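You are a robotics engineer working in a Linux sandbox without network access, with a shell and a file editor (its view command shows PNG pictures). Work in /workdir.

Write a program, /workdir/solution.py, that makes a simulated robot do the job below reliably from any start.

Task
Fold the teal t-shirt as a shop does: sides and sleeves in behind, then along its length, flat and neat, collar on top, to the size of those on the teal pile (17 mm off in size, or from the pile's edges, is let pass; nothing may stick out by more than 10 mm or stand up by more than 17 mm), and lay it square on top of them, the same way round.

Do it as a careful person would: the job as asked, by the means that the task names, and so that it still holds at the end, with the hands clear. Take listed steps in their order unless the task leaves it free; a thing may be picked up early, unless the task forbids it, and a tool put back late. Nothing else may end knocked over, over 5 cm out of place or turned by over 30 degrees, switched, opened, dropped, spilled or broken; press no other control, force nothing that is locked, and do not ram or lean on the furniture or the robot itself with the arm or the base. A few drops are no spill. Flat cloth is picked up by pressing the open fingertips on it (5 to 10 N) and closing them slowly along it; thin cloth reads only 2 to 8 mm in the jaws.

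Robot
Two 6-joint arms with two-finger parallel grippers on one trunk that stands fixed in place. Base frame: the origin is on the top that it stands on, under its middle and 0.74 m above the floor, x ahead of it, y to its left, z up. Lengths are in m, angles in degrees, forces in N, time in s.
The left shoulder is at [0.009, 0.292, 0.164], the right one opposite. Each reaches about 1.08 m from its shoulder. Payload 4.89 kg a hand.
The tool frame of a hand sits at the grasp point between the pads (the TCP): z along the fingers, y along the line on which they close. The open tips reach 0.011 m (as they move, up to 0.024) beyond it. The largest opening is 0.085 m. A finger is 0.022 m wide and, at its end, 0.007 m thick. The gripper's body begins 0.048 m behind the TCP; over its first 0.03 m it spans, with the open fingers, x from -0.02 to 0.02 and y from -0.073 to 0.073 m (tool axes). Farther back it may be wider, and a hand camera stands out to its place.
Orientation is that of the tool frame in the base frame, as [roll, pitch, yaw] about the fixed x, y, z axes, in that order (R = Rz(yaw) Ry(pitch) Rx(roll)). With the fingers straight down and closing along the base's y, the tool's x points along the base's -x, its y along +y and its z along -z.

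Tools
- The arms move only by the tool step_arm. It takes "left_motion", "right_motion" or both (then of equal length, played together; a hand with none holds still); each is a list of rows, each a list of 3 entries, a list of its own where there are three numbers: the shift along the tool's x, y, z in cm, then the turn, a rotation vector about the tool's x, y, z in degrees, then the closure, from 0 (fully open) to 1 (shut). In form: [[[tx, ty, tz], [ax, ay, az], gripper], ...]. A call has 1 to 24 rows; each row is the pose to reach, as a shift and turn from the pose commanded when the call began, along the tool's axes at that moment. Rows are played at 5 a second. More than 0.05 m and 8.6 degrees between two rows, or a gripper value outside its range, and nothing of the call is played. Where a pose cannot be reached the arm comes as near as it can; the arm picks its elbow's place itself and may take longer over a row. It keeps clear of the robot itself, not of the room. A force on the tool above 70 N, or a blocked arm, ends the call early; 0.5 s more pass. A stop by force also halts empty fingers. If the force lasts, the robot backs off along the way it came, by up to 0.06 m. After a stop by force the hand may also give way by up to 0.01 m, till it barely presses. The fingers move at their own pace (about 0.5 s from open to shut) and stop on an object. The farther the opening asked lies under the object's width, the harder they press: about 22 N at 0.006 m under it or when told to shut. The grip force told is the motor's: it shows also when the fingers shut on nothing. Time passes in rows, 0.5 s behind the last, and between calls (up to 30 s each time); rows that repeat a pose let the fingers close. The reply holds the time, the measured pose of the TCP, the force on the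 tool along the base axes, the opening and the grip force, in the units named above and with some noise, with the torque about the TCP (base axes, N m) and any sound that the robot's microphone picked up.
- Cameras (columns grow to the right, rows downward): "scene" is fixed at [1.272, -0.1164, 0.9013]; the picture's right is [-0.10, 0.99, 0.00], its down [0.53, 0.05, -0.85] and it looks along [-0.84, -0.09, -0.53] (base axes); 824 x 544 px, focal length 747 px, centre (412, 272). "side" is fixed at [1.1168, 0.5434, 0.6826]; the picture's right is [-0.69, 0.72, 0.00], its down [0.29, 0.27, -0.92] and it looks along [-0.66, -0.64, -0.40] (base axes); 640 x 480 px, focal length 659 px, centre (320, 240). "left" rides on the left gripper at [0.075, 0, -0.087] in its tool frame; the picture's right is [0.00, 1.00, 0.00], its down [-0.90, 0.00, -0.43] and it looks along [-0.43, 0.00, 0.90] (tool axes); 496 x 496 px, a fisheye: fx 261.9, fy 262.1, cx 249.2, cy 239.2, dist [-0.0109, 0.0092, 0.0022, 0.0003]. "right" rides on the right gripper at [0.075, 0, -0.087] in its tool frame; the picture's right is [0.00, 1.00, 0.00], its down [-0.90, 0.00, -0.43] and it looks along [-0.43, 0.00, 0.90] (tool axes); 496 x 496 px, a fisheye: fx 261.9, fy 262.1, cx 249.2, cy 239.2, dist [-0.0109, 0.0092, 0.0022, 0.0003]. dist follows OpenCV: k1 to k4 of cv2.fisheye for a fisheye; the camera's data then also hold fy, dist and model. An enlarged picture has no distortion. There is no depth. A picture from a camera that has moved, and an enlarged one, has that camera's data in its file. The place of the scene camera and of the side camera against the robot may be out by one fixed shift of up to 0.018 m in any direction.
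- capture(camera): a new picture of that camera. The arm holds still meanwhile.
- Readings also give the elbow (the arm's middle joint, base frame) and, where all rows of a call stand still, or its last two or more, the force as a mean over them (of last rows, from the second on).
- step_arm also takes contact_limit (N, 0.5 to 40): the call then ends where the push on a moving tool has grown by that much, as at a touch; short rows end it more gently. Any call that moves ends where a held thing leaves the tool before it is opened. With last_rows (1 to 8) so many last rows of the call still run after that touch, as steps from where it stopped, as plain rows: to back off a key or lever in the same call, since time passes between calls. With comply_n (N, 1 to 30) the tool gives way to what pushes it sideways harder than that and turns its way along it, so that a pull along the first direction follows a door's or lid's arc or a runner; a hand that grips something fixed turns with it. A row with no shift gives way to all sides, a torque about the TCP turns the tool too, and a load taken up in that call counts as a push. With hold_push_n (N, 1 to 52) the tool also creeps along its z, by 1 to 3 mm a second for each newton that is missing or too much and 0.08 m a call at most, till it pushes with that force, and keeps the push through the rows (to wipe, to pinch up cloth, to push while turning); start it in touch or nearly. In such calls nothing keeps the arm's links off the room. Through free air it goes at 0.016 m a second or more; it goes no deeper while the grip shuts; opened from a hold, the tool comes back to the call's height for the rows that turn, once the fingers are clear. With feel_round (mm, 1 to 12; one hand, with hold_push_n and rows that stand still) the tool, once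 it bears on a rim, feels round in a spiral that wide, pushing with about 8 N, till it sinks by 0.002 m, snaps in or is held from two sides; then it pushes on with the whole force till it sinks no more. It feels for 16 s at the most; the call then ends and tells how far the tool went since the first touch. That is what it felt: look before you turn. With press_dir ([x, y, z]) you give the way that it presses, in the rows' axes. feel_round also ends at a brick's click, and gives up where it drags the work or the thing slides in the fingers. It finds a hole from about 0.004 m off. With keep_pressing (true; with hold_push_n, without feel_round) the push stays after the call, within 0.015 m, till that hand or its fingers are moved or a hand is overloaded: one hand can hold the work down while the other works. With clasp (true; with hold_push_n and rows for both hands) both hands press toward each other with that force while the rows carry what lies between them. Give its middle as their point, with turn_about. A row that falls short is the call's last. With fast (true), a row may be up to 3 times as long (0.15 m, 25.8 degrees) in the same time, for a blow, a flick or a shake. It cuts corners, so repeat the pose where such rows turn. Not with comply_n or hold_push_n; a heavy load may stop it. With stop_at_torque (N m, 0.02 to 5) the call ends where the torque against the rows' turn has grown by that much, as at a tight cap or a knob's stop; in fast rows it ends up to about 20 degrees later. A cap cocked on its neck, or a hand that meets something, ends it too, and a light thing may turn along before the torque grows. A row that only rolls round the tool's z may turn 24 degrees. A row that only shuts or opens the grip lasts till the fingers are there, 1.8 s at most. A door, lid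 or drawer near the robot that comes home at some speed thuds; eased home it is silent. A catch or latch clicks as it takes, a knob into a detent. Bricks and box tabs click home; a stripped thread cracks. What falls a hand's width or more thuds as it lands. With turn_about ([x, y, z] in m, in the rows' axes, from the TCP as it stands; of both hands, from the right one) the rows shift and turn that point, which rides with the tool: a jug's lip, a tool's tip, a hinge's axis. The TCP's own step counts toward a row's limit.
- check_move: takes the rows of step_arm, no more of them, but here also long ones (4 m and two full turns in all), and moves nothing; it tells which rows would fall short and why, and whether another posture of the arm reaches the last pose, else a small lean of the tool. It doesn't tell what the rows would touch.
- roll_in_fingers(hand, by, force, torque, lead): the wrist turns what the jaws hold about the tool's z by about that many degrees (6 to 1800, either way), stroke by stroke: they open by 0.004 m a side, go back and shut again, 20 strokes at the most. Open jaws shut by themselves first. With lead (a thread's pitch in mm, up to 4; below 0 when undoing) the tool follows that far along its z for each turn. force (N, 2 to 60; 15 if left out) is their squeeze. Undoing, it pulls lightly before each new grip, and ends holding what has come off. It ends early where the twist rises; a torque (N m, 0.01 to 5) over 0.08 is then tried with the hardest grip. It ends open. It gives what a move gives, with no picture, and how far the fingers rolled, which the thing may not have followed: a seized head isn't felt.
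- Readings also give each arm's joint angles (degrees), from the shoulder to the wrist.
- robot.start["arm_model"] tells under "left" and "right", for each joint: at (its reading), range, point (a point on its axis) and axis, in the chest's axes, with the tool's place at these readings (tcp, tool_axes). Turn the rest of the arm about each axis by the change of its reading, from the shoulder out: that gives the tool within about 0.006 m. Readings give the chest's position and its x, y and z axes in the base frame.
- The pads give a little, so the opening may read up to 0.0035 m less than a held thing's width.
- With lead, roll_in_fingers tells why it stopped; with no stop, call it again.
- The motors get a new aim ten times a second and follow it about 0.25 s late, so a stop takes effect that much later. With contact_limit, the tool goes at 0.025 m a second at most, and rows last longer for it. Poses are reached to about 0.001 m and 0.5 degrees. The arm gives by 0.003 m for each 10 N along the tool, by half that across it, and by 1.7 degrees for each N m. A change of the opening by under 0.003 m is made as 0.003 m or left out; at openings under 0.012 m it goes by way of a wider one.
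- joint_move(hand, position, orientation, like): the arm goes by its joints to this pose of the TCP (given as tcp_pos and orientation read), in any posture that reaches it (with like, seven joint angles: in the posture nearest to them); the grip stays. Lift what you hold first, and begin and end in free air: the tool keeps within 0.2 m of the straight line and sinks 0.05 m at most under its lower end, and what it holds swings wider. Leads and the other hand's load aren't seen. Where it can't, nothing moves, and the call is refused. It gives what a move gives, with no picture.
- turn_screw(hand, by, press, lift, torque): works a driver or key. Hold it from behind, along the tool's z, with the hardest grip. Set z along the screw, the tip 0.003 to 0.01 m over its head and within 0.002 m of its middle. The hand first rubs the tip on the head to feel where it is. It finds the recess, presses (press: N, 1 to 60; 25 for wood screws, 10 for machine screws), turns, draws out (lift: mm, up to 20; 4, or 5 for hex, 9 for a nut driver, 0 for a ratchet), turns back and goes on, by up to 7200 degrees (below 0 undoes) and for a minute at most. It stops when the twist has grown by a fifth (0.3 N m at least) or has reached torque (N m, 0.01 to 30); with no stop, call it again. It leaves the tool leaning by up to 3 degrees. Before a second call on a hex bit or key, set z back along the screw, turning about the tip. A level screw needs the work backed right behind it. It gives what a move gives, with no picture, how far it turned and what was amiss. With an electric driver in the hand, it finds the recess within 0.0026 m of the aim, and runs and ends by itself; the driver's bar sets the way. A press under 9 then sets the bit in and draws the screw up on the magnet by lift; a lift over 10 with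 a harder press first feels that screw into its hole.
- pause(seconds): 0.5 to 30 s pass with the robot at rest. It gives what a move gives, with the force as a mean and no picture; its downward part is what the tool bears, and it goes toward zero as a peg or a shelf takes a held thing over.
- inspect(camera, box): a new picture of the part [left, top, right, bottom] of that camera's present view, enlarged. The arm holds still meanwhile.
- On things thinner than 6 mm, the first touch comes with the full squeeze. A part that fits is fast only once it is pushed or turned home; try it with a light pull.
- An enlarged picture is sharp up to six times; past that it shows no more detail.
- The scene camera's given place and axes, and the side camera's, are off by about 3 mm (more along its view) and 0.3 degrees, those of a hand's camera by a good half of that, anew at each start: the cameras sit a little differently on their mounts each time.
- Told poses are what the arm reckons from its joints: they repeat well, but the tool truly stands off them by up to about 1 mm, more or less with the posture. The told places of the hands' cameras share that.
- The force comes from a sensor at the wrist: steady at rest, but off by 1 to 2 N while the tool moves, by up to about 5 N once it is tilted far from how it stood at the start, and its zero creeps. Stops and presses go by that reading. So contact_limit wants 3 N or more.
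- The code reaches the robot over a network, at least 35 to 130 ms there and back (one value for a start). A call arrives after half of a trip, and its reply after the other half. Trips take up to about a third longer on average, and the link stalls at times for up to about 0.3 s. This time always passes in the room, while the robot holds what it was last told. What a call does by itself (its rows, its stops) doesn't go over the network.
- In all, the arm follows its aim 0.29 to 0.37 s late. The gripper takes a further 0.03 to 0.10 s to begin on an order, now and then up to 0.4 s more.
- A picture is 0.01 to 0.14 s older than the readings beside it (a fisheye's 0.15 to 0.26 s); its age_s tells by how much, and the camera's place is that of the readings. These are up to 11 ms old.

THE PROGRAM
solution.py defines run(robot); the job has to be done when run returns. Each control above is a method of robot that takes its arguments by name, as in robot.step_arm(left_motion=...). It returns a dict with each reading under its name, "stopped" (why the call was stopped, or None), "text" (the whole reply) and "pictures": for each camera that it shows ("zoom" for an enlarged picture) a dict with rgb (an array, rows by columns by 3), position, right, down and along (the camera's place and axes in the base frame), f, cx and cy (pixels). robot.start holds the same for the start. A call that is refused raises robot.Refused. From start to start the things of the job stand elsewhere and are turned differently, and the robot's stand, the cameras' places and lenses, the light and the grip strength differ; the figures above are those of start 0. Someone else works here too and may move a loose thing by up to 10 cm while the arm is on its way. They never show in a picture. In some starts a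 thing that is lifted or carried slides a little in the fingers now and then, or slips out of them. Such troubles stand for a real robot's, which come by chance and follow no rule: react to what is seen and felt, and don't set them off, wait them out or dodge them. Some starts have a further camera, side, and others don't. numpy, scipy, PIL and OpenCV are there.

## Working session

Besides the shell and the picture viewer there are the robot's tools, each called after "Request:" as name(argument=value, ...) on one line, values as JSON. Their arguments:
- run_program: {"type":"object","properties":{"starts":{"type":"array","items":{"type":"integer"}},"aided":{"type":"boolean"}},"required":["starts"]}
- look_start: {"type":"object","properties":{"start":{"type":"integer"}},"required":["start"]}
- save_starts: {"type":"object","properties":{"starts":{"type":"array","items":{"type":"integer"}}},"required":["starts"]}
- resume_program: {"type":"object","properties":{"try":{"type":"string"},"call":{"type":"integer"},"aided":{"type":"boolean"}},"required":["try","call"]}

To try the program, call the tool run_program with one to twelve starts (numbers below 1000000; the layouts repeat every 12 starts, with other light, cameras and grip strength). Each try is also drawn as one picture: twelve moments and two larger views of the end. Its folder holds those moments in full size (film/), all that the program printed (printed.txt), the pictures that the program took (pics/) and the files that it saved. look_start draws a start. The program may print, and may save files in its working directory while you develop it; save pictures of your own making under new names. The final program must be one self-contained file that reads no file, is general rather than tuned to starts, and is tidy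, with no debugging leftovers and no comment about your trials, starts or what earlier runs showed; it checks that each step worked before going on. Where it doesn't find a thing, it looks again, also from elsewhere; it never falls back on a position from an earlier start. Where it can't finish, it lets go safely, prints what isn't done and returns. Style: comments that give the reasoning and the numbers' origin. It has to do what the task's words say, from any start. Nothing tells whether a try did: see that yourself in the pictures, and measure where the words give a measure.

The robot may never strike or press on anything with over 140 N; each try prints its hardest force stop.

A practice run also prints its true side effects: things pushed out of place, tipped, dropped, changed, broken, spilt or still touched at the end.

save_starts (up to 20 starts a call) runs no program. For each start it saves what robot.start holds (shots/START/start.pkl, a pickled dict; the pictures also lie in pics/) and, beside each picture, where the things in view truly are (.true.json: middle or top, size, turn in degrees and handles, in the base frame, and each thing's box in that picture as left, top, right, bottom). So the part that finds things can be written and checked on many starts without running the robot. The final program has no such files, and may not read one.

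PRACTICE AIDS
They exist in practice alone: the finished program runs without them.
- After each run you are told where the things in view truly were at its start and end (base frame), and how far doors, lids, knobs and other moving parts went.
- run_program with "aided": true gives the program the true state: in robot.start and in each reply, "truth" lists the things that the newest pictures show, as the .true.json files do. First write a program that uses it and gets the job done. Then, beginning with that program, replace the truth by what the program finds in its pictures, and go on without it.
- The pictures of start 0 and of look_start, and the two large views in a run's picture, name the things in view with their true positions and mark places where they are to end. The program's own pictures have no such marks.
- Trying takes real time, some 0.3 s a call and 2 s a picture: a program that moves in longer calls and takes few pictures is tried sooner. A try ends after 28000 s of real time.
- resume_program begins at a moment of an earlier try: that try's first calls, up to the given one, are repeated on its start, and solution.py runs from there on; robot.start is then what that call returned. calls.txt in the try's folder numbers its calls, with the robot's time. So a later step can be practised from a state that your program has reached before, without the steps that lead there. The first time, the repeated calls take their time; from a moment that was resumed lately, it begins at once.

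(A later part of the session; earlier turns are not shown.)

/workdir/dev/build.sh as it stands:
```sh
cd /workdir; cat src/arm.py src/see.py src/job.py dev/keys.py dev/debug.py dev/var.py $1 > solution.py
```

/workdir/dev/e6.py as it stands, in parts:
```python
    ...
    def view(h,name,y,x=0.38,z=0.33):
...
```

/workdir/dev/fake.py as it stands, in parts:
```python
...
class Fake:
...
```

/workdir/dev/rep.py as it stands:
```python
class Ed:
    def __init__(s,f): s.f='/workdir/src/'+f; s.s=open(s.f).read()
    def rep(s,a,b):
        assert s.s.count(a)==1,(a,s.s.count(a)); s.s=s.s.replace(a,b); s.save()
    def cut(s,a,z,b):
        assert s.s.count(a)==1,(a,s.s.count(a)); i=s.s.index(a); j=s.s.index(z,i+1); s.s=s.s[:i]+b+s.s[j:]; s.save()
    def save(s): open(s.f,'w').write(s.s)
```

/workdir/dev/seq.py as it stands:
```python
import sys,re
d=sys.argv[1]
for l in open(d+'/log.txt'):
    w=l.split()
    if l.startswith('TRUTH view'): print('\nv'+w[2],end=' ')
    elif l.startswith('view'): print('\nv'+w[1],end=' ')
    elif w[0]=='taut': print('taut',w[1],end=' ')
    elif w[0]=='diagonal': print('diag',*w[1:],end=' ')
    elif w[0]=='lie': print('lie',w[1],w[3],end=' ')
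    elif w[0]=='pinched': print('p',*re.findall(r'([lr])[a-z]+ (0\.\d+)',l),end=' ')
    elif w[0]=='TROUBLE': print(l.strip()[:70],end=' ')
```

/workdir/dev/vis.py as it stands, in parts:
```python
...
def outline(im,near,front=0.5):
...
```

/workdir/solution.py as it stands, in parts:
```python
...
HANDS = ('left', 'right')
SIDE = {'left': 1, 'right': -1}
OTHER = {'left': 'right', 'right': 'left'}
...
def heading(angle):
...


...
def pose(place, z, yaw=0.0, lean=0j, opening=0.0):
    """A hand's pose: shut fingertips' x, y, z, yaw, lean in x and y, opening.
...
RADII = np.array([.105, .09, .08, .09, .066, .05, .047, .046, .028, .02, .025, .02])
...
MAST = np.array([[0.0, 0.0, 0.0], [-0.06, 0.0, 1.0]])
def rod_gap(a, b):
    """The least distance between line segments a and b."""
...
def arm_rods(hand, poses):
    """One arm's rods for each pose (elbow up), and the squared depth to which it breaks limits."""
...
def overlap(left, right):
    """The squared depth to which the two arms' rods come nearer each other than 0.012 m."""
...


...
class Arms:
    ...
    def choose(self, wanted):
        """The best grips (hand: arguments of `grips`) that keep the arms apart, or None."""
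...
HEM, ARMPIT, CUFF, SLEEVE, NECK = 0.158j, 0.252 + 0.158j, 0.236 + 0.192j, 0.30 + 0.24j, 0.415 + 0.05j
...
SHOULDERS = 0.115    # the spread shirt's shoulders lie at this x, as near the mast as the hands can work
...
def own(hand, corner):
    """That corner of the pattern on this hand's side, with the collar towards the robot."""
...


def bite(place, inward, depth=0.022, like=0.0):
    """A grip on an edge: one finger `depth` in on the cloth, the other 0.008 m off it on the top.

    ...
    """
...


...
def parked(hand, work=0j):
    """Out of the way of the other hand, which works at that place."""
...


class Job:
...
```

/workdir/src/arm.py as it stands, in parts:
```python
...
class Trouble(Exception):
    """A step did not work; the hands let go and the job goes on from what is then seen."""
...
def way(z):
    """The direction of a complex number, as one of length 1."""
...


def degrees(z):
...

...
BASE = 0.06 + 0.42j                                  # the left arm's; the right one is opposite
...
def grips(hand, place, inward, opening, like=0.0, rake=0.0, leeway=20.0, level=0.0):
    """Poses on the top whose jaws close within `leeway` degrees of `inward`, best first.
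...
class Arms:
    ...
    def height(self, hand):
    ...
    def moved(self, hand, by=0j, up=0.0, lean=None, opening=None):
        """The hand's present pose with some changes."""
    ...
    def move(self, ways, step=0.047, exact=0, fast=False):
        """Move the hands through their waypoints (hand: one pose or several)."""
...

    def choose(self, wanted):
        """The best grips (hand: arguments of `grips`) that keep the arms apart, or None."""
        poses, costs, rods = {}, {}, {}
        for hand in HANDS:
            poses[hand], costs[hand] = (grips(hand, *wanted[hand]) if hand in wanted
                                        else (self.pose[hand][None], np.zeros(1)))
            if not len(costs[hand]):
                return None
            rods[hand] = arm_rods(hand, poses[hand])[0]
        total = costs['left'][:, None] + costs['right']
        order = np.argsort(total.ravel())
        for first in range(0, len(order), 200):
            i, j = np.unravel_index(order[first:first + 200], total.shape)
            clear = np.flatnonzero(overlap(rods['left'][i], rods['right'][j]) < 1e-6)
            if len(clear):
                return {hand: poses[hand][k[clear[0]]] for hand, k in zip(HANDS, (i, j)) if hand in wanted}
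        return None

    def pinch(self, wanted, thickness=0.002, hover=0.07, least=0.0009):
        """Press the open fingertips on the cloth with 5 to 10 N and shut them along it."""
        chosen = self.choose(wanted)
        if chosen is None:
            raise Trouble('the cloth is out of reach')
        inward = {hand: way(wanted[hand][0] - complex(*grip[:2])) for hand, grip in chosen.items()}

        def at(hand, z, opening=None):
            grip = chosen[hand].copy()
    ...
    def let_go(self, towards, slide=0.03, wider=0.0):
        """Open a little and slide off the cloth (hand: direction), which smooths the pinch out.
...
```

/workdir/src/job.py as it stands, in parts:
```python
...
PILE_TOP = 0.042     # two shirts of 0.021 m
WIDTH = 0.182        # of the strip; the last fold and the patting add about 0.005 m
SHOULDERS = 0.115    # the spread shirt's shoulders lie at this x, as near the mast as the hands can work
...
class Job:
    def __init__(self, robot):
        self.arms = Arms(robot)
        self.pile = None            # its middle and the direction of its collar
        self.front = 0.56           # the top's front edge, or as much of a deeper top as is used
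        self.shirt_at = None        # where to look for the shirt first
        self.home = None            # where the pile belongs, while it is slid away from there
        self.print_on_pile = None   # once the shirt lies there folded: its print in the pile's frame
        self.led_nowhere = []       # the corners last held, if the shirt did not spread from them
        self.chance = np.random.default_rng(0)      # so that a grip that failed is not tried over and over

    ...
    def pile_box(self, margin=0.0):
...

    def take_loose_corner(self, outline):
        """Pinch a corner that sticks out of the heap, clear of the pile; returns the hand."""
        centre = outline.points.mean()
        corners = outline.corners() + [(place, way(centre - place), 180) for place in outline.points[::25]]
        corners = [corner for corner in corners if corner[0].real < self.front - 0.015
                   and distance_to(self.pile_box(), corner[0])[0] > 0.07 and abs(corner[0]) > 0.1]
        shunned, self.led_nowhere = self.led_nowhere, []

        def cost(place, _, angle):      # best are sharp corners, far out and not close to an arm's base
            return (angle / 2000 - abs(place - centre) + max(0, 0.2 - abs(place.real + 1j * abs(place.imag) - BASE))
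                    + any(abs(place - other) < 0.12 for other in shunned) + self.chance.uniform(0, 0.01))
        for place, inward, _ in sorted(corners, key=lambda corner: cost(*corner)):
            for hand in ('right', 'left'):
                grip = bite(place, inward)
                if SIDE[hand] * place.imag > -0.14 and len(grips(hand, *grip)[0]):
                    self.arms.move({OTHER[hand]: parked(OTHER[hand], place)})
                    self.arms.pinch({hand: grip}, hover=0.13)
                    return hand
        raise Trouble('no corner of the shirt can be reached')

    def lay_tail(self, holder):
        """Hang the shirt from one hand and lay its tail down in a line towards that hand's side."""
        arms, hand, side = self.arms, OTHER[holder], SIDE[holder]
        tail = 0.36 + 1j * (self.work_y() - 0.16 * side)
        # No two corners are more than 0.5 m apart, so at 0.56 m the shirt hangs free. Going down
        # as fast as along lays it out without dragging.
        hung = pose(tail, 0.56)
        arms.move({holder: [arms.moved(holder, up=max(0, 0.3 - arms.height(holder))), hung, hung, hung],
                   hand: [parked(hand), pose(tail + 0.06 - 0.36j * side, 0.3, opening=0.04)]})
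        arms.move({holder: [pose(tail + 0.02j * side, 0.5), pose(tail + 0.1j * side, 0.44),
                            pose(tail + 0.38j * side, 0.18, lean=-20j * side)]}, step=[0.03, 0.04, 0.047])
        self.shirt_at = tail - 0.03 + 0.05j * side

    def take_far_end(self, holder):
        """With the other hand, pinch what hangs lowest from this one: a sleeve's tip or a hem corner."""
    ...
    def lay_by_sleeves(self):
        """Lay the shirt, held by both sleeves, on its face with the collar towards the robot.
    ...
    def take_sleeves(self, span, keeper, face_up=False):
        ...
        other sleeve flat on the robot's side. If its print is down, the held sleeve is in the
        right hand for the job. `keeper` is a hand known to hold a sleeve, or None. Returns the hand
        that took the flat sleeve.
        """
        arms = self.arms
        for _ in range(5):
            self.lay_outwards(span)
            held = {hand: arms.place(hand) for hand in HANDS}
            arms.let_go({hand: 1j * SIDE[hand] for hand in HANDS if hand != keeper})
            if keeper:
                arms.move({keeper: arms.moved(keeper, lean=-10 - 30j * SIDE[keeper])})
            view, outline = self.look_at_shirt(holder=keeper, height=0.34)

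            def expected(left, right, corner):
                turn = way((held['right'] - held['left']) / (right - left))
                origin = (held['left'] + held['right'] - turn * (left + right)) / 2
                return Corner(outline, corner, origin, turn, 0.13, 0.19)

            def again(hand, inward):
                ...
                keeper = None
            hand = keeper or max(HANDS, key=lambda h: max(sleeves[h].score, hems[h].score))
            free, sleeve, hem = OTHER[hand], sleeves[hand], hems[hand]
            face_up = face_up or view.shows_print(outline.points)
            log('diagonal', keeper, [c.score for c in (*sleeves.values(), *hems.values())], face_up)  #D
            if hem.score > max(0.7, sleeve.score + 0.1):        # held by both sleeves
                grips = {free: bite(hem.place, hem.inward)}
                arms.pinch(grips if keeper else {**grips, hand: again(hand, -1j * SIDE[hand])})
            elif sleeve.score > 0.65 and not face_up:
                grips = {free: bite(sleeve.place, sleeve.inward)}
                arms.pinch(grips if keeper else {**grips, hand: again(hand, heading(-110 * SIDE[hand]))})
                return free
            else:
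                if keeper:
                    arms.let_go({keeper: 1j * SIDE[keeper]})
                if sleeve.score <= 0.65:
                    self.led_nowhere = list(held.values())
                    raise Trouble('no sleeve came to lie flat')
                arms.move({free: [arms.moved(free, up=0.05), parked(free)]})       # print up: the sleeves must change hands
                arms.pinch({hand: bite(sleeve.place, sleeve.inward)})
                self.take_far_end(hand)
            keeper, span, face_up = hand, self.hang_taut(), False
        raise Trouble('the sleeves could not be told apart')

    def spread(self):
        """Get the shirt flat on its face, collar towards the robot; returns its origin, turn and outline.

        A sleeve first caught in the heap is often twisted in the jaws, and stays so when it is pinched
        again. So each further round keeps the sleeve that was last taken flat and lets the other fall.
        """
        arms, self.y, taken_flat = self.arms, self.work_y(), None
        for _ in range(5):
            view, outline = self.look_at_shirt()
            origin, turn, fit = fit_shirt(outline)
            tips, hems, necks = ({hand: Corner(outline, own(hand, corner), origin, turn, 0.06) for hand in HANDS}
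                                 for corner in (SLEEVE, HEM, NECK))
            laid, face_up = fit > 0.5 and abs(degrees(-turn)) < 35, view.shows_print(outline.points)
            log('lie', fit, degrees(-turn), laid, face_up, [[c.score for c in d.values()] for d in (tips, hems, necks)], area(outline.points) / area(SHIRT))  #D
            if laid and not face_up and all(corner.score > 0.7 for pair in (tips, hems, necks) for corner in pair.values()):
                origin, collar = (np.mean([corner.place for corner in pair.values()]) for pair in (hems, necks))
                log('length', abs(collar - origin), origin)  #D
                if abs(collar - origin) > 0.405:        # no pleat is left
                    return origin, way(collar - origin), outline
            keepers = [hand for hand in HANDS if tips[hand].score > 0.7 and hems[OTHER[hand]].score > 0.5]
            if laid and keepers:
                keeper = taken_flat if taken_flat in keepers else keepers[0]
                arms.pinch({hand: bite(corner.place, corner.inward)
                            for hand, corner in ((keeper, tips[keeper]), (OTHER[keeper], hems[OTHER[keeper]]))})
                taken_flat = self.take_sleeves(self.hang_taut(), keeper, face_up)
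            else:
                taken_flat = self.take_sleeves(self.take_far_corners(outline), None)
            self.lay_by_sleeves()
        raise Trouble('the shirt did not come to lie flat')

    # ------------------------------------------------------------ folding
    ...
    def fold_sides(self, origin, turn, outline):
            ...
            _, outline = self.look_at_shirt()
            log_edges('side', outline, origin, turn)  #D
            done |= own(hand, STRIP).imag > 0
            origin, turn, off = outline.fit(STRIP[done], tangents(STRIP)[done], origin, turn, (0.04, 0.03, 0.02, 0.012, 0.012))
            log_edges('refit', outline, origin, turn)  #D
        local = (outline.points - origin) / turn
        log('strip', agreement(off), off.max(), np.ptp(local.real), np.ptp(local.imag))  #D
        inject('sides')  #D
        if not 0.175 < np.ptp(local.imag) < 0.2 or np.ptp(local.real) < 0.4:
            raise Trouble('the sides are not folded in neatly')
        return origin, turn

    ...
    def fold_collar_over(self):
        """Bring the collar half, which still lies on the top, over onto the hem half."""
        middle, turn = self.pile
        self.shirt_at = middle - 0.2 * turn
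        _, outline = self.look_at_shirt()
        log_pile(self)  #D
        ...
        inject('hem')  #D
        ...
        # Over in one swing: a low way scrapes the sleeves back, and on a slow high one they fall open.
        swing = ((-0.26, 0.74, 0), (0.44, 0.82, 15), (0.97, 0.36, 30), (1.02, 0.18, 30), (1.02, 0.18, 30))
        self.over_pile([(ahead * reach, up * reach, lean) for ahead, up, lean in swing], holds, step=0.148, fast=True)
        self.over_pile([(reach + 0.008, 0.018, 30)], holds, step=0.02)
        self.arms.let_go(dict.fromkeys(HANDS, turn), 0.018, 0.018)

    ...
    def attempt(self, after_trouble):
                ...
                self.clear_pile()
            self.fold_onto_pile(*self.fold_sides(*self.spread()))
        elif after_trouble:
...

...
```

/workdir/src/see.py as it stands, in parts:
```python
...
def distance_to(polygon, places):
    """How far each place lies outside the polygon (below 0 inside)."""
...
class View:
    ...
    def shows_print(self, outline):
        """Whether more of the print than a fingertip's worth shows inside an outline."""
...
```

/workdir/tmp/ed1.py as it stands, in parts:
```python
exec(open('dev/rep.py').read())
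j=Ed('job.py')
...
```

```bash
cd /workdir && n=$(grep -n "STRAIN 0.023" runs/042_start206/log.txt | cut -d: -f1); sed -n "$((n-4)),$((n+12))p" runs/042_start206/log.txt | cut -c1-200; echo; tail -32 runs/042_start206/log.txt | cut -c1-150; echo; n=$(grep -n "TROUBLE stopped" runs/042_start211/log.txt | cut -d: -f1); sed -n "$((n-8)),$((n+6))p" runs/042_start211/log.txt | cut -c1-260; python3 dev/seq.py runs/042_start213 | cut -c1-150 | sed -n 12,24p
```

```text
  step 13 t 420.9 real 1675  err 0.001 (l (0.430 0.040 0.364) [0.3, 0.4, 0.2] 0.0397) (r (0.419 -0.500 0.325) [0.7, 1.1, 0.4] 0.0403) top (0.036)
TRUTH view 19 t 420.9 ((0.413 0.074 0.002) (0.528 0.235 0.026) (0.243 0.186 0.002) (0.521 -0.203 0.013)) (0.311 -0.064 0.002) top 0.036 open 0.650 rect (0.483 0.291)
diagonal None (0.496 0.774 0.509 0.795) True
  step 12 t 424.4 real 1680  err 0.001 (l (0.419 0.500 0.324) [0.8, 0.1, -0.2] 0.0397) top (0.036)
STRAIN 0.023 ((0.420 0.500 0.300 0.000 0.000 0.000 0.040) (0.253 0.193 0.071 33.9 -9.955 -6.700 0.030))
  step 19 t 429.2 real 1684  err 0.001 (r (0.257 0.196 0.042) [0.7, 1.8, 0.6] 0.0304) top (0.036)
  step 1 t 430.1 real 1687  err 0.001 (r (0.257 0.196 0.028) [0.7, 1.4, 0.9] 0.0304) top (0.036)
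  step 1 t 431.0 real 1691  err 0.003 (r (0.257 0.196 0.027) [-0.5, 0.5, 6.5] 0.0304) top (0.036)
  step 5 t 432.8 real 1701  err 0.003 (r (0.265 0.184 0.027) [-0.2, 2.5, 5.7] 0.0016) top (0.036)
pinched ((right 0.002 5.100))
  step 15 t 436.5 real 1726  err 0.002 (r (0.357 0.184 0.584) [-0.1, -0.2, -0.6] 0.0016) (l (0.419 0.550 0.324) [0.5, -0.2, 0.3] 0.0397) top (0.570)
  step 15 t 440.3 real 1748  err 0.001 (r (0.360 -0.198 0.203) [0.4, 0.2, 0.8] 0.0016) top (0.187)
  step 10 t 443.0 real 1764  err 0.001 (l (0.409 0.140 0.323) [0.6, 0.4, -0.3] 0.0397) top (0.187)
TRUTH view 20 t 443.0 ((0.348 0.187 0.002) (0.459 0.041 0.010) (0.354 -0.183 0.181) (0.364 0.122 0.010)) (0.390 -0.010 0.020) top 0.187 open 0.310 rect (0.133 0.380)
  step 9 t 446.0 real 1784  err 0.001 (l (0.351 0.182 0.039) [0.5, 0.1, -0.2] 0.0296) top (0.187)
  step 1 t 446.9 real 1790  err 0.001 (l (0.351 0.182 0.026) [0.2, 0.3, 1.8] 0.0301) top (0.187)
  step 1 t 447.9 real 1796  err 0.002 (l (0.351 0.181 0.025) [-0.5, -0.2, 7.1] 0.0301) top (0.187)

TRUTH view 41 t 893.7 ((0.385 -0.132 0.008) (0.327 0.081 0.002) (0.104 0.206 0.001) (0.154 -0.125 0.016)) (0.094 0.121 0.003) top 0.044 open 0.540 rec
lie 0.359 -92.4 False True ((0.000 0.000) (0.964 0.664) (0.000 0.000)) 0.591
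  step 10 t 896.8 real 3478  err 0.001 (l (0.419 0.500 0.324) [0.5, 0.7, -0.2] 0.0403) top (0.044)
  step 13 t 900.4 real 3480  err 0.001 (r (0.381 -0.128 0.040) [1.7, 1.2, -0.3] 0.0296) top (0.044)
  step 1 t 901.3 real 3482  err 0.001 (r (0.381 -0.128 0.026) [0.9, 0.5, 0.8] 0.0296) top (0.044)
  step 1 t 902.2 real 3485  err 0.003 (r (0.381 -0.128 0.026) [0.3, -0.5, 7.1] 0.0296) top (0.044)
  step 5 t 904.6 real 3494  err 0.003 (r (0.373 -0.116 0.026) [2.4, -0.4, 5.3] 0.0016) top (0.044)
pinched ((right 0.002 5.600))
  step 18 t 909.0 real 3512  err 0.001 (r (0.357 0.193 0.584) [0.3, -0.1, -0.8] 0.0016) (l (0.420 0.560 0.324) [0.2, 0.0, 0.0] 0.0403) top (0.568)
  step 15 t 912.7 real 3528  err 0.001 (r (0.360 -0.188 0.203) [0.7, 1.0, -0.1] 0.0016) top (0.188)
  step 10 t 915.5 real 3539  err 0.002 (l (0.409 0.149 0.325) [0.5, 0.3, -0.3] 0.0403) top (0.188)
TRUTH view 42 t 915.5 ((0.363 -0.182 0.188) (0.348 -0.095 0.001) (0.420 0.179 0.006) (0.297 0.005 0.009)) (0.397 0.206 0.030) top 0.188 open 0.270 rec
  step 9 t 918.4 real 3553  err 0.000 (l (0.363 0.217 0.039) [0.4, 0.4, 0.0] 0.0304) top (0.188)
  step 1 t 919.3 real 3557  err 0.001 (l (0.363 0.217 0.026) [0.1, 0.0, 4.9] 0.0307) top (0.188)
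  step 5 t 921.1 real 3566  err 0.002 (l (0.365 0.203 0.027) [0.7, 2.0, 5.8] 0.0000) top (0.188)
pinched ((left 0.000 5.800))
  step 3 t 922.4 real 3572  err 0.001 (l (0.363 0.213 0.038) [0.9, 0.6, 0.0] 0.0381) top (0.188)
  step 1 t 923.3 real 3575  err 0.001 (l (0.363 0.213 0.025) [0.0, -0.1, 3.5] 0.0381) top (0.188)
  step 1 t 924.2 real 3579  err 0.003 (l (0.363 0.213 0.025) [-1.0, 0.0, 7.8] 0.0384) top (0.188)
  step 5 t 925.9 real 3586  err 0.002 (l (0.366 0.194 0.026) [0.5, 1.7, 5.8] 0.0000) top (0.188)
pinched ((left 0.000 5.800))
  step 3 t 927.3 real 3592  err 0.001 (l (0.363 0.209 0.037) [0.9, 0.6, -0.4] 0.0461) top (0.188)
  step 1 t 928.2 real 3595  err 0.001 (l (0.364 0.209 0.024) [-0.7, 0.1, 2.5] 0.0464) top (0.188)
  step 1 t 929.1 real 3600  err 0.003 (l (0.364 0.209 0.024) [-1.2, 0.1, 7.0] 0.0464) top (0.188)
  step 5 t 930.9 real 3607  err 0.002 (l (0.366 0.187 0.026) [0.2, 2.4, 6.3] 0.0000) top (0.188)
pinched ((left 0.000 6.700))
TROUBLE the fingers did not get hold of the cloth 930.9
  step 5 t 933.8 real 3618  err 0.001 (l (0.366 0.186 0.184) [0.6, 0.7, 0.0] 0.0400) top (0.188)
  step 8 t 936.2 real 3625  err 0.001 (l (0.419 0.499 0.324) [0.5, 0.2, 0.2] 0.0400) top (0.188)
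  step 24 t 942.1 real 3648  err 0.001 (r (0.439 -0.000 0.112) [1.0, 1.3, -0.8] 0.0397) top (0.077)
  step 3 t 943.4 real 3651  err 0.001 (r (0.440 -0.000 0.225) [0.8, 0.9, -0.9] 0.0397) top (0.076)
END the fingers did not get hold of the cloth 943.4

  step 23 t 363.2 real 1541  err 0.001 (l (0.275 -0.203 0.042) [-0.1, -0.2, 0.1] 0.0371) (r (0.413 -0.206 0.042) [-0.5, 0.2, 0.6] 0.0363) top (0.061)
  step 1 t 364.1 real 1549  err 0.001 (l (0.275 -0.203 0.028) [0.3, -0.1, 0.5] 0.0371) (r (0.413 -0.206 0.028) [-0.7, 0.1, 1.7] 0.0363) top (0.061)
  step 1 t 364.9 real 1555  err 0.002 (l (0.275 -0.204 0.027) [-0.7, 0.5, 5.0] 0.0374) (r (0.413 -0.206 0.027) [-0.9, 0.8, 5.8] 0.0363) top (0.061)
  step 5 t 366.6 real 1576  err 0.003 (l (0.275 -0.185 0.028) [0.1, -1.9, 4.8] 0.0035) (r (0.420 -0.189 0.028) [-0.4, -1.7, 6.1] 0.0035) top (0.060)
pinched ((left 0.004 4.700) (right 0.004 5.500))
reach 0.199 (0.006+0.070j -0.006-0.070j)
  step 5 t 367.8 real 1589 stopped in row 4 (left hand): the held thing left the tool; the commanded pose is now the measured one err 0.048 (l (0.298 -0.166 0.081) [-0.2, -0.6, -0.1] 0.0000) (r (0.445 -0.171 0.081) [-0.8, -0.2, 0.2] 0.0035) top (0.066)
TEXT ()
TROUBLE stopped in row 4 (left hand): the held thing left the tool; the commanded pose is now the measured one 367.8
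TRUTH shot 19 top 0.066
  step 4 t 369.4 real 1606  err 0.001 (l (0.297 -0.165 0.184) [-0.3, 0.1, 0.2] 0.0402) top (0.066)
  step 15 t 373.1 real 1638  err 0.000 (l (0.420 0.500 0.324) [0.1, -0.2, -0.1] 0.0402) top (0.066)
  step 24 t 378.6 real 1683  err 0.000 (r (0.296 -0.211 0.484) [-0.5, -0.6, 0.3] 0.0027) top (0.468)
  step 20 t 383.4 real 1717  err 0.001 (r (0.439 -0.219 0.224) [-0.3, -0.2, 0.8] 0.0406) top (0.084)
  step 13 t 386.8 real 1725  err 0.001 (l (0.431 0.130 0.323) [0.2, -0.1, 0.6] 0.0402) (r (0.420 -0.500 0.324) [0.2, -0.2, 0.6] 0.0406) top (0.084)
v13 TROUBLE INJECTED packet 268.5 p ('l', '0.007') 
v16 lie 0.104 False p ('r', '0.000') p ('r', '0.000') p ('r', '0.000') TROUBLE the fingers did not get hold of the cloth 336.8 
v17 lie 0.091 False p ('r', '0.001') 
v18 p ('l', '0.004') TROUBLE a hand has lost the shirt 392.5 
v19 lie 0.101 False p ('r', '0.003') 
v20 p ('l', '0.003') taut 0.487 
v21 diag None (0.484 0.883 0.486 0.717) True p ('r', '0.003') 
v22 p ('l', '0.003') taut 0.491 
v23 diag right (0.562 0.694 0.614 0.974) False p ('l', '0.003') taut 0.500 
v24 diag right (0.475 0.949 0.476 0.708) False p ('l', '0.003') taut 0.498 
v25 p ('l', '0.004') ('r', '0.005') 
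v26 lie 0.910 True p ('l', '0.003') ('r', '0.003') taut 0.520 
v27 diag left (0.893 0.488 0.747 0.496) False p ('r', '0.004') taut 0.460 
```

```bash
cd /workdir && cat > dev/reach.py <<'E'
import sys; sys.path.insert(0,'/workdir')
exec(open('solution.py').read()); exec(open('dev/fake.py').read())
import os; os.chdir('tmp/dry')
P=[(0.38,-0.281,90),(0.381,-0.301,95),(0.304,-0.369,90),(0.363,-0.465,88),(0.252,0.621,-94),(0.315,-0.534,83),(0.277,-0.248,119),(0.264,0.654,-84),(0.377,-0.329,82),(0.214,0.226,-74),(0.284,-0.27,107),(0.38,-0.338,80)]
rng=np.random.default_rng(0)
def nz(s=0.015): return complex(*rng.normal(0,s,2))
for y,front in ((0,0.56),(0,0.51),(0.07,0.56),(0.12,0.56),(0.14,0.56),(0.13,0.51),(-0.16,0.56),(0.2,0.56),(0.2,0.51)):
    j=Job(Fake(0)); a=j.arms; out={}
    for hand in HANDS:
        free=OTHER[hand]; S=SIDE[hand]
        for k in range(12):
            held={h:front-0.035+1j*(y+SIDE[h]*0.255) for h in HANDS}
            def ok(name,g,fixed):
                for h in HANDS: a.pose[h]=parked(h)
                a.pose.update(fixed); out.setdefault(name+'-'+hand[0],[]).append(a.choose(g) is not None)
            tip=front-0.035-0.285+1j*(y-S*0.125)+nz(); inw=heading(S*48+rng.normal(0,8))
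            keep={hand:pose(held[hand],0.012,0,-10-30j*S)}
            ag=bite(held[hand]+nz(0.008),heading(-110*S))
            ok('down',{free:bite(tip,inw),hand:ag},{}); ok('downK',{free:bite(tip,inw)},keep)
            hem=front-0.035-0.30+1j*(y-S*0.158)+nz(); hi=heading(S*45+rng.normal(0,8))
            ok('both',{free:bite(hem,hi),hand:bite(held[hand],-1j*S)},{}); ok('bothK',{free:bite(hem,hi)},keep)
            ok('up',{hand:bite(tip,inw)},{free:parked(free,tip)}); ok('alt',{free:ag},{hand:parked(hand,ag[0])})
            o=SHOULDERS+0.41+1j*y+nz(0.01)
            t=o-own(hand,SLEEVE); hm=o-own(free,HEM)
            ok('keep',{hand:bite(t,heading(-S*95)),free:bite(hm,heading(S*135))},{})
            hm=o-own(hand,HEM); outw=-own(hand,1j)
            ok('side',{hand:bite(t,-outw,0.018),free:bite(hm-0.013,-outw,0.018)},{})
    print(y,front,{k:round(np.mean(v),1).item() for k,v in out.items() if np.mean(v)<1})
r={'left':np.array([[0.420,0.5,0.3,0,0,0,0.04]]),'right':np.array([[0.253,0.193,0.071,33.9,-9.955,-6.7,0.03]])}
L,R=arm_rods('left',r['left']),arm_rods('right',r['right']); print(L[1]**.5,R[1]**.5,overlap(L[0],R[0])**.5, RADII[2:8]+0.02-rod_gap(R[0][:,2:8],MAST))
E
python3 dev/reach.py
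```

```text
0 0.56 {}
0 0.51 {}
0.07 0.56 {}
0.12 0.56 {'up-r': 0.3}
0.14 0.56 {'alt-l': 0.9, 'up-r': 0.0}
0.13 0.51 {'up-r': 0.2}
-0.16 0.56 {'up-l': 0.0, 'alt-r': 0.2}
0.2 0.56 {'alt-l': 0.0, 'up-r': 0.0}
0.2 0.51 {'alt-l': 0.0, 'down-r': 0.9, 'downK-r': 0.9, 'both-r': 0.7, 'bothK-r': 0.7, 'up-r': 0.0}
[0.] [0.] [0.0229478] [[-0.08112287 -0.06064737 -0.20224634 -0.23248146 -0.22720266 -0.2898656 ]]
```

```bash
cd /workdir && python3 - <<'E'
exec(open('dev/rep.py').read()); j=Ed('job.py'); a=Ed('arm.py')
a.cut("    def choose(self","    def pinch(",'''    def choose(self, wanted, idle=None):
        """The best grips (hand: arguments of `grips`) that keep the arms apart, or None.

        A hand without a grip stays where it is, or at the pose `idle`.
        """
        poses, costs, rods = {}, {}, {}
        for hand in HANDS:
            poses[hand], costs[hand] = (grips(hand, *wanted[hand]) if hand in wanted else
                                        (np.array([self.pose[hand] if idle is None else idle]), np.zeros(1)))
            if not len(costs[hand]):
                return None
            rods[hand] = [arm_rods(hand, poses[hand] + pose(0j, up * (hand in wanted)))[0] for up in (0, 0.07)]
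        total = costs['left'][:, None] + costs['right']
        order = np.argsort(total.ravel())
        for first in range(0, len(order), 200):
            i, j = np.unravel_index(order[first:first + 200], total.shape)
            clear = np.flatnonzero(sum(overlap(left[i], right[j]) for left, right in zip(*rods.values())) < 2e-6)
            if len(clear):
                return {hand: poses[hand][k[clear[0]]] for hand, k in zip(HANDS, (i, j)) if hand in wanted}
        return None

''')
j.rep("        self.led_nowhere = []       # the corners last held, if the shirt did not spread from them\n","        self.last_held = []         # where the corners lie that were last held\n")
j.cut("    def take_loose_corner","    def lay_tail",'''    def take_first(self, choices, hover=0.07):
        """Park one hand and pinch with the other, by the first (hand, grip) in reach; returns that hand."""
        arms = self.arms
        for hand, grip in choices:
            idle, aside = OTHER[hand], parked(OTHER[hand], grip[0])
            if arms.choose({hand: grip}, aside):
                arms.move({idle: [arms.moved(idle, up=max(0, 0.12 - arms.height(idle))), aside]})
                self.last_held = [grip[0]]
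                arms.pinch({hand: grip}, hover=hover)
                return hand
        raise Trouble('no corner of the shirt can be reached')

    def take_loose_corner(self, outline):
        """Pinch a corner that sticks out of the heap, clear of the pile; returns the hand."""
        centre = outline.points.mean()
        corners = outline.corners() + [(place, way(centre - place), 180) for place in outline.points[::25]]
        corners = [corner for corner in corners if corner[0].real < self.front - 0.015
                   and distance_to(self.pile_box(), corner[0])[0] > 0.07 and abs(corner[0]) > 0.1]

        def cost(corner):
            """Best is a sharp corner far out, not close to an arm's base, and not one that has just led nowhere."""
            place, _, angle = corner
            return (angle / 2000 - abs(place - centre) + max(0, 0.2 - abs(place.real + 1j * abs(place.imag) - BASE))
                    + any(abs(place - other) < 0.12 for other in self.last_held) + self.chance.uniform(0, 0.01))
        return self.take_first([(hand, bite(place, inward)) for place, inward, _ in sorted(corners, key=cost)
                                for hand in ('right', 'left') if SIDE[hand] * place.imag > -0.14], hover=0.13)

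''')
j.rep("            arms.let_go({hand: 1j * SIDE[hand] for hand in HANDS if hand != keeper})\n","            self.last_held = list(held.values())\n            arms.let_go({hand: 1j * SIDE[hand] for hand in HANDS if hand != keeper})\n")
j.cut("            elif sleeve.score > 0.65 and not face_up:","            keeper, span, face_up =",'''            elif sleeve.score <= 0.65:
                raise Trouble('no sleeve came to lie flat')
            else:
                flat, lying = bite(sleeve.place, sleeve.inward), again(hand, heading(-110 * SIDE[hand]))
                if not face_up:
                    arms.pinch({free: flat} if keeper else {free: flat, hand: lying})
                    return free
                if keeper:
                    arms.let_go({keeper: 1j * SIDE[keeper]})
                hand = self.take_first([(hand, flat), (free, lying)])       # the sleeves must change hands
                self.take_far_end(hand)
''')
j.rep("    def spread(self):","    def spread(self, afresh):")
j.rep('''lets the other fall.
        """''','''lets the other fall.
        With `afresh` the shirt is first taken as a heap however it lies, so that what has failed is not repeated.
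        """''')
j.rep("            laid, face_up = fit > 0.5 and abs(degrees(-turn)) < 35, view.shows_print(outline.points)\n","            laid, face_up = not afresh and fit > 0.5 and abs(degrees(-turn)) < 35, view.shows_print(outline.points)\n")
j.rep("            self.lay_by_sleeves()\n","            self.lay_by_sleeves()\n            afresh = False\n")
j.rep("*self.spread())","*self.spread(after_trouble))")
j.rep("WIDTH = 0.182        # of the strip; the last fold and the patting add about 0.005 m","WIDTH = 0.179        # of the strip; the last fold and the patting add about 0.01 m")
j.rep("0.175 < np.ptp(local.imag) < 0.2 ","0.17 < np.ptp(local.imag) < 0.197 ")
j.rep("reach + 0.008","reach + 0.004"); j.rep("(1.02, 0.18, 30), (1.02, 0.18, 30))","(1.01, 0.18, 30), (1.01, 0.18, 30))")
E
cat > dev/var.py <<'E'
def variants(robot):
    return dict(until=620)
def inject(name): pass
E
sh dev/build.sh; python3 dev/reach.py; python3 dev/dry.py 0 4 6 9 | cut -c1-200 | grep -v slid; sed -n '/def take_sleeves/,/def spread/p' src/job.py
```

```text
0 0.56 {}
0 0.51 {}
0.07 0.56 {'up-r': 0.8}
0.12 0.56 {'up-r': 0.0}
0.14 0.56 {'alt-l': 0.9, 'up-r': 0.0}
0.13 0.51 {'up-r': 0.0}
-0.16 0.56 {'up-l': 0.0, 'alt-r': 0.2}
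0.2 0.56 {'alt-l': 0.0, 'up-r': 0.0}
0.2 0.51 {'alt-l': 0.0, 'down-r': 0.9, 'downK-r': 0.9, 'both-r': 0.7, 'bothK-r': 0.7, 'up-r': 0.0}
[0.] [0.] [0.0229478] [[-0.08112287 -0.06064737 -0.20224634 -0.23248146 -0.22720266 -0.2898656 ]]
== 0 sim 231 cpu 4.7
== 4 sim 227 cpu 4.1
== 6 sim 231 cpu 4.4
== 9 sim 229 cpu 4.4
    def take_sleeves(self, span, keeper, face_up=False):
        """From a hold on two far corners, get each sleeve's tip into its own hand.

        Held by a sleeve and the opposite hem corner, the shirt lies down folded once, with the
        other sleeve flat on the robot's side. If its print is down, the held sleeve is in the
        right hand for the job. `keeper` is a hand known to hold a sleeve, or None. Returns the hand
        that took the flat sleeve.
        """
        arms = self.arms
        for _ in range(5):
            self.lay_outwards(span)
            held = {hand: arms.place(hand) for hand in HANDS}
            self.last_held = list(held.values())
            arms.let_go({hand: 1j * SIDE[hand] for hand in HANDS if hand != keeper})
            if keeper:
                arms.move({keeper: arms.moved(keeper, lean=-10 - 30j * SIDE[keeper])})
            view, outline = self.look_at_shirt(holder=keeper, height=0.34)

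            def expected(left, right, corner):
                turn = way((held['right'] - held['left']) / (right - left))
                origin = (held['left'] + held['right'] - turn * (left + right)) / 2
                return Corner(outline, corner, origin, turn, 0.13, 0.19)

            def again(hand, inward):
                return bite(outline.outermost(held[hand], -inward, 0.06) or held[hand], inward)
            sleeves = {'left': expected(np.conj(SLEEVE), HEM, SLEEVE),
                       'right': expected(np.conj(HEM), SLEEVE, np.conj(SLEEVE))}
            hems = {hand: expected(SLEEVE, np.conj(SLEEVE), np.conj(own(OTHER[hand], HEM))) for hand in HANDS}
            margin = {hand: max(sleeves[hand].score - 0.65, hems[hand].score - 0.7) for hand in HANDS}
            if keeper and margin[keeper] <= 0:
                arms.let_go({keeper: 1j * SIDE[keeper]})
                keeper = None
            hand = keeper or max(HANDS, key=lambda h: max(sleeves[h].score, hems[h].score))
            free, sleeve, hem = OTHER[hand], sleeves[hand], hems[hand]
            face_up = face_up or view.shows_print(outline.points)
            log('diagonal', keeper, [c.score for c in (*sleeves.values(), *hems.values())], face_up)  #D
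            if hem.score > max(0.7, sleeve.score + 0.1):        # held by both sleeves
                grips = {free: bite(hem.place, hem.inward)}
                arms.pinch(grips if keeper else {**grips, hand: again(hand, -1j * SIDE[hand])})
            elif sleeve.score <= 0.65:
                raise Trouble('no sleeve came to lie flat')
            else:
                flat, lying = bite(sleeve.place, sleeve.inward), again(hand, heading(-110 * SIDE[hand]))
                if not face_up:
                    arms.pinch({free: flat} if keeper else {free: flat, hand: lying})
                    return free
                if keeper:
                    arms.let_go({keeper: 1j * SIDE[keeper]})
                hand = self.take_first([(hand, flat), (free, lying)])       # the sleeves must change hands
                self.take_far_end(hand)
            keeper, span, face_up = hand, self.hang_taut(), False
        raise Trouble('the sleeves could not be told apart')

    def spread(self, afresh):
```

Request:
run_program(starts=[214,215,216,217,218,219,220,221,222,223,224,205], aided=true)

```text
start 214: the program ran to its end; ended at 330 s after 181 calls; force stops 0; side effects: none; picture: runs/043_start214/film.png
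truly, at the start (base frame, m): teal t-shirt middle [0.296, -0.044, 0.032], its own corners (two of the hem, then the upper outer ends) [[0.382, -0.032, 0.002], [0.304, -0.047, 0.002], [0.251, 0.057, 0.001], [0.35, -0.12, 0.001]], the middle of its top edge [0.207, -0.012, 0.002], 21% lying open; folded teal t-shirt middle [0.284, -0.27, 0.031], turned 107.0 degrees; folded teal t-shirt middle [0.275, -0.282, 0.01], turned 104.0 degrees
truly, at the end (base frame, m): teal t-shirt middle [0.299, -0.267, 0.053], its own corners (two of the hem, then the upper outer ends) [[0.243, -0.318, 0.047], [0.214, -0.252, 0.048], [0.279, -0.294, 0.047], [0.264, -0.234, 0.055]], the middle of its top edge [0.18, -0.303, 0.044], 29% lying open; folded teal t-shirt middle [0.286, -0.266, 0.031], turned 104.0 degrees; folded teal t-shirt middle [0.276, -0.278, 0.01], turned 102.0 degrees

start 215: the program ran to its end; ended at 295 s after 164 calls; force stops 0; side effects: none; picture: runs/043_start215/film.png
truly, at the start (base frame, m): teal t-shirt middle [0.242, -0.009, 0.032], its own corners (two of the hem, then the upper outer ends) [[0.327, -0.03, 0.002], [0.248, -0.016, 0.002], [0.238, 0.101, 0.001], [0.265, -0.1, 0.001]], the middle of its top edge [0.171, 0.052, 0.002], 20% lying open; folded teal t-shirt middle [0.379, -0.338, 0.031], turned 80.0 degrees; folded teal t-shirt middle [0.37, -0.336, 0.01], turned 77.0 degrees
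truly, at the end (base frame, m): teal t-shirt middle [0.402, -0.344, 0.053], its own corners (two of the hem, then the upper outer ends) [[0.315, -0.351, 0.05], [0.338, -0.306, 0.05], [0.367, -0.309, 0.051], [0.411, -0.321, 0.053]], the middle of its top edge [0.283, -0.332, 0.044], 29% lying open; folded teal t-shirt middle [0.385, -0.337, 0.031], turned 80.0 degrees; folded teal t-shirt middle [0.376, -0.335, 0.01], turned 77.0 degrees

start 216: the program ran to its end; ended at 365 s after 200 calls; force stops 0; side effects: none; picture: runs/043_start216/film.png
truly, at the start (base frame, m): teal t-shirt middle [0.191, -0.082, 0.032], its own corners (two of the hem, then the upper outer ends) [[0.268, -0.042, 0.002], [0.2, -0.083, 0.002], [0.115, -0.002, 0.001], [0.268, -0.136, 0.001]], the middle of its top edge [0.097, -0.083, 0.002], 21% lying open; folded teal t-shirt middle [0.38, -0.281, 0.031], turned 90.0 degrees; folded teal t-shirt middle [0.37, -0.284, 0.01], turned 87.0 degrees
truly, at the end (base frame, m): teal t-shirt middle [0.4, -0.289, 0.053], its own corners (two of the hem, then the upper outer ends) [[0.307, -0.31, 0.05], [0.303, -0.249, 0.048], [0.37, -0.347, 0.051], [0.389, -0.276, 0.055]], the middle of its top edge [0.29, -0.277, 0.043], 27% lying open; folded teal t-shirt middle [0.38, -0.278, 0.031], turned 87.0 degrees; folded teal t-shirt middle [0.37, -0.278, 0.01], turned 84.0 degrees

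start 217: the program ran to its end; ended at 685 s after 361 calls; force stops 0; side effects: none; picture: runs/043_start217/film.png
truly, at the start (base frame, m): teal t-shirt middle [0.229, -0.058, 0.032], its own corners (two of the hem, then the upper outer ends) [[0.301, -0.009, 0.002], [0.238, -0.058, 0.002], [0.144, 0.012, 0.001], [0.312, -0.102, 0.001]], the middle of its top edge [0.136, -0.07, 0.002], 20% lying open; folded teal t-shirt middle [0.381, -0.301, 0.031], turned 95.0 degrees; folded teal t-shirt middle [0.369, -0.308, 0.01], turned 92.0 degrees
truly, at the end (base frame, m): teal t-shirt middle [0.402, -0.306, 0.053], its own corners (two of the hem, then the upper outer ends) [[0.304, -0.341, 0.056], [0.325, -0.279, 0.049], [0.4, -0.344, 0.05], [0.374, -0.269, 0.055]], the middle of its top edge [0.285, -0.308, 0.043], 28% lying open; folded teal t-shirt middle [0.382, -0.302, 0.031], turned 92.0 degrees; folded teal t-shirt middle [0.373, -0.307, 0.01], turned 89.0 degrees

start 218: the program ran to its end; ended at 317 s after 181 calls; force stops 0; side effects: none; picture: runs/043_start218/film.png
truly, at the start (base frame, m): teal t-shirt middle [0.245, -0.008, 0.032], its own corners (two of the hem, then the upper outer ends) [[0.332, -0.01, 0.002], [0.253, -0.013, 0.002], [0.217, 0.098, 0.001], [0.287, -0.092, 0.001]], the middle of its top edge [0.163, 0.037, 0.002], 21% lying open; folded teal t-shirt middle [0.304, -0.369, 0.031], turned 90.0 degrees; folded teal t-shirt middle [0.294, -0.372, 0.01], turned 88.0 degrees
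truly, at the end (base frame, m): teal t-shirt middle [0.311, -0.372, 0.053], its own corners (two of the hem, then the upper outer ends) [[0.225, -0.391, 0.052], [0.246, -0.351, 0.051], [0.268, -0.322, 0.059], [0.3, -0.323, 0.061]], the middle of its top edge [0.191, -0.39, 0.043], 29% lying open; folded teal t-shirt middle [0.304, -0.373, 0.031], turned 87.0 degrees; folded teal t-shirt middle [0.294, -0.374, 0.01], turned 85.0 degrees

start 219: the program ran to its end; ended at 369 s after 215 calls; force stops 0; side effects: none; picture: runs/043_start219/film.png
truly, at the start (base frame, m): teal t-shirt middle [0.238, -0.172, 0.032], its own corners (two of the hem, then the upper outer ends) [[0.325, -0.182, 0.002], [0.245, -0.178, 0.002], [0.221, -0.063, 0.001], [0.272, -0.259, 0.001]], the middle of its top edge [0.16, -0.119, 0.002], 21% lying open; folded teal t-shirt middle [0.363, -0.465, 0.031], turned 88.0 degrees; folded teal t-shirt middle [0.353, -0.466, 0.01], turned 85.0 degrees
truly, at the end (base frame, m): teal t-shirt middle [0.374, -0.477, 0.053], its own corners (two of the hem, then the upper outer ends) [[0.291, -0.495, 0.048], [0.282, -0.437, 0.048], [0.336, -0.46, 0.047], [0.351, -0.436, 0.062]], the middle of its top edge [0.259, -0.476, 0.043], 27% lying open; folded teal t-shirt middle [0.364, -0.467, 0.031], turned 88.0 degrees; folded teal t-shirt middle [0.354, -0.468, 0.01], turned 85.0 degrees

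start 220: the program ran to its end; ended at 945 s after 526 calls; force stops 0; side effects: none; picture: runs/043_start220/film.png
truly, at the start (base frame, m): teal t-shirt middle [0.284, 0.384, 0.032], its own corners (two of the hem, then the upper outer ends) [[0.202, 0.357, 0.002], [0.276, 0.386, 0.002], [0.346, 0.292, 0.001], [0.218, 0.449, 0.001]], the middle of its top edge [0.377, 0.368, 0.002], 20% lying open; folded teal t-shirt middle [0.252, 0.621, 0.031], turned -94.0 degrees; folded teal t-shirt middle [0.262, 0.62, 0.01], turned -96.0 degrees
truly, at the end (base frame, m): teal t-shirt middle [0.241, 0.632, 0.054], its own corners (two of the hem, then the upper outer ends) [[0.317, 0.657, 0.051], [0.324, 0.604, 0.054], [0.208, 0.625, 0.047], [0.308, 0.665, 0.053]], the middle of its top edge [0.356, 0.606, 0.043], 28% lying open; folded teal t-shirt middle [0.255, 0.625, 0.031], turned -93.0 degrees

start 221: the program ran to its end; ended at 426 s after 247 calls; force stops 0; side effects: none; picture: runs/043_start221/film.png
truly, at the start (base frame, m): teal t-shirt middle [0.15, -0.22, 0.032], its own corners (two of the hem, then the upper outer ends) [[0.235, -0.235, 0.002], [0.156, -0.226, 0.002], [0.139, -0.11, 0.001], [0.178, -0.309, 0.001]], the middle of its top edge [0.075, -0.163, 0.002], 21% lying open; folded teal t-shirt middle [0.315, -0.534, 0.031], turned 83.0 degrees; folded teal t-shirt middle [0.305, -0.53, 0.01], turned 80.0 degrees
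truly, at the end (base frame, m): teal t-shirt middle [0.329, -0.543, 0.052], its own corners (two of the hem, then the upper outer ends) [[0.258, -0.542, 0.048], [0.257, -0.488, 0.048], [0.312, -0.573, 0.051], [0.313, -0.493, 0.055]], the middle of its top edge [0.205, -0.522, 0.043], 29% lying open; folded teal t-shirt middle [0.318, -0.535, 0.031], turned 78.0 degrees; folded teal t-shirt middle [0.308, -0.533, 0.01], turned 76.0 degrees

start 222: the program ran to its end; ended at 713 s after 402 calls; force stops 0; side effects: none; picture: runs/043_start222/film.png
truly, at the start (base frame, m): teal t-shirt middle [0.19, -0.072, 0.032], its own corners (two of the hem, then the upper outer ends) [[0.272, -0.044, 0.002], [0.198, -0.075, 0.001], [0.126, 0.018, 0.001], [0.257, -0.136, 0.001]], the middle of its top edge [0.097, -0.059, 0.002], 20% lying open; folded teal t-shirt middle [0.277, -0.248, 0.031], turned 119.0 degrees; folded teal t-shirt middle [0.271, -0.252, 0.01], turned 116.0 degrees
truly, at the end (base frame, m): teal t-shirt middle [0.296, -0.239, 0.053], its own corners (two of the hem, then the upper outer ends) [[0.232, -0.289, 0.048], [0.2, -0.245, 0.05], [0.331, -0.255, 0.047], [0.24, -0.203, 0.062]], the middle of its top edge [0.189, -0.282, 0.043], 28% lying open; folded teal t-shirt middle [0.278, -0.243, 0.031], turned 116.0 degrees; folded teal t-shirt middle [0.271, -0.248, 0.01], turned 113.0 degrees

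start 223: the program ran to its end; ended at 466 s after 256 calls; force stops 0; side effects: none; picture: runs/043_start223/film.png
truly, at the start (base frame, m): teal t-shirt middle [0.311, 0.309, 0.032], its own corners (two of the hem, then the upper outer ends) [[0.224, 0.303, 0.002], [0.303, 0.314, 0.002], [0.349, 0.206, 0.001], [0.261, 0.389, 0.001]], the middle of its top edge [0.397, 0.273, 0.002], 20% lying open; folded teal t-shirt middle [0.264, 0.654, 0.031], turned -84.0 degrees; folded teal t-shirt middle [0.276, 0.663, 0.01], turned -87.0 degrees
truly, at the end (base frame, m): teal t-shirt middle [0.256, 0.66, 0.053], its own corners (two of the hem, then the upper outer ends) [[0.344, 0.696, 0.051], [0.323, 0.654, 0.048], [0.25, 0.697, 0.051], [0.29, 0.606, 0.058]], the middle of its top edge [0.375, 0.669, 0.043], 27% lying open; folded teal t-shirt middle [0.27, 0.657, 0.031], turned -88.0 degrees; folded teal t-shirt middle [0.28, 0.662, 0.01], turned -91.0 degrees

start 224: the program ran to its end; ended at 384 s after 203 calls; force stops 0; side effects: none; picture: runs/043_start224/film.png
truly, at the start (base frame, m): teal t-shirt middle [0.225, -0.084, 0.032], its own corners (two of the hem, then the upper outer ends) [[0.309, -0.065, 0.002], [0.233, -0.087, 0.002], [0.172, 0.013, 0.001], [0.285, -0.155, 0.001]], the middle of its top edge [0.134, -0.059, 0.002], 21% lying open; folded teal t-shirt middle [0.377, -0.329, 0.031], turned 82.0 degrees; folded teal t-shirt middle [0.367, -0.325, 0.01], turned 80.0 degrees
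truly, at the end (base frame, m): teal t-shirt middle [0.393, -0.332, 0.053], its own corners (two of the hem, then the upper outer ends) [[0.312, -0.337, 0.051], [0.322, -0.298, 0.049], [0.384, -0.356, 0.054], [0.373, -0.278, 0.055]], the middle of its top edge [0.271, -0.32, 0.043], 29% lying open; folded teal t-shirt middle [0.378, -0.327, 0.031], turned 79.0 degrees; folded teal t-shirt middle [0.369, -0.325, 0.01], turned 76.0 degrees

start 205: the program ran to its end; ended at 853 s after 478 calls; force stops 0; side effects: none; picture: runs/043_start205/film.png
truly, at the start (base frame, m): teal t-shirt middle [0.229, -0.058, 0.032], its own corners (two of the hem, then the upper outer ends) [[0.301, -0.009, 0.002], [0.238, -0.058, 0.002], [0.144, 0.012, 0.001], [0.312, -0.102, 0.001]], the middle of its top edge [0.136, -0.07, 0.002], 20% lying open; folded teal t-shirt middle [0.381, -0.301, 0.031], turned 95.0 degrees; folded teal t-shirt middle [0.369, -0.308, 0.01], turned 92.0 degrees
truly, at the end (base frame, m): teal t-shirt middle [0.402, -0.301, 0.053], its own corners (two of the hem, then the upper outer ends) [[0.317, -0.335, 0.051], [0.322, -0.272, 0.05], [0.349, -0.302, 0.047], [0.396, -0.265, 0.056]], the middle of its top edge [0.282, -0.301, 0.043], 28% lying open; folded teal t-shirt middle [0.39, -0.298, 0.031], turned 88.0 degrees; folded teal t-shirt middle [0.381, -0.299, 0.01], turned 86.0 degrees
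```

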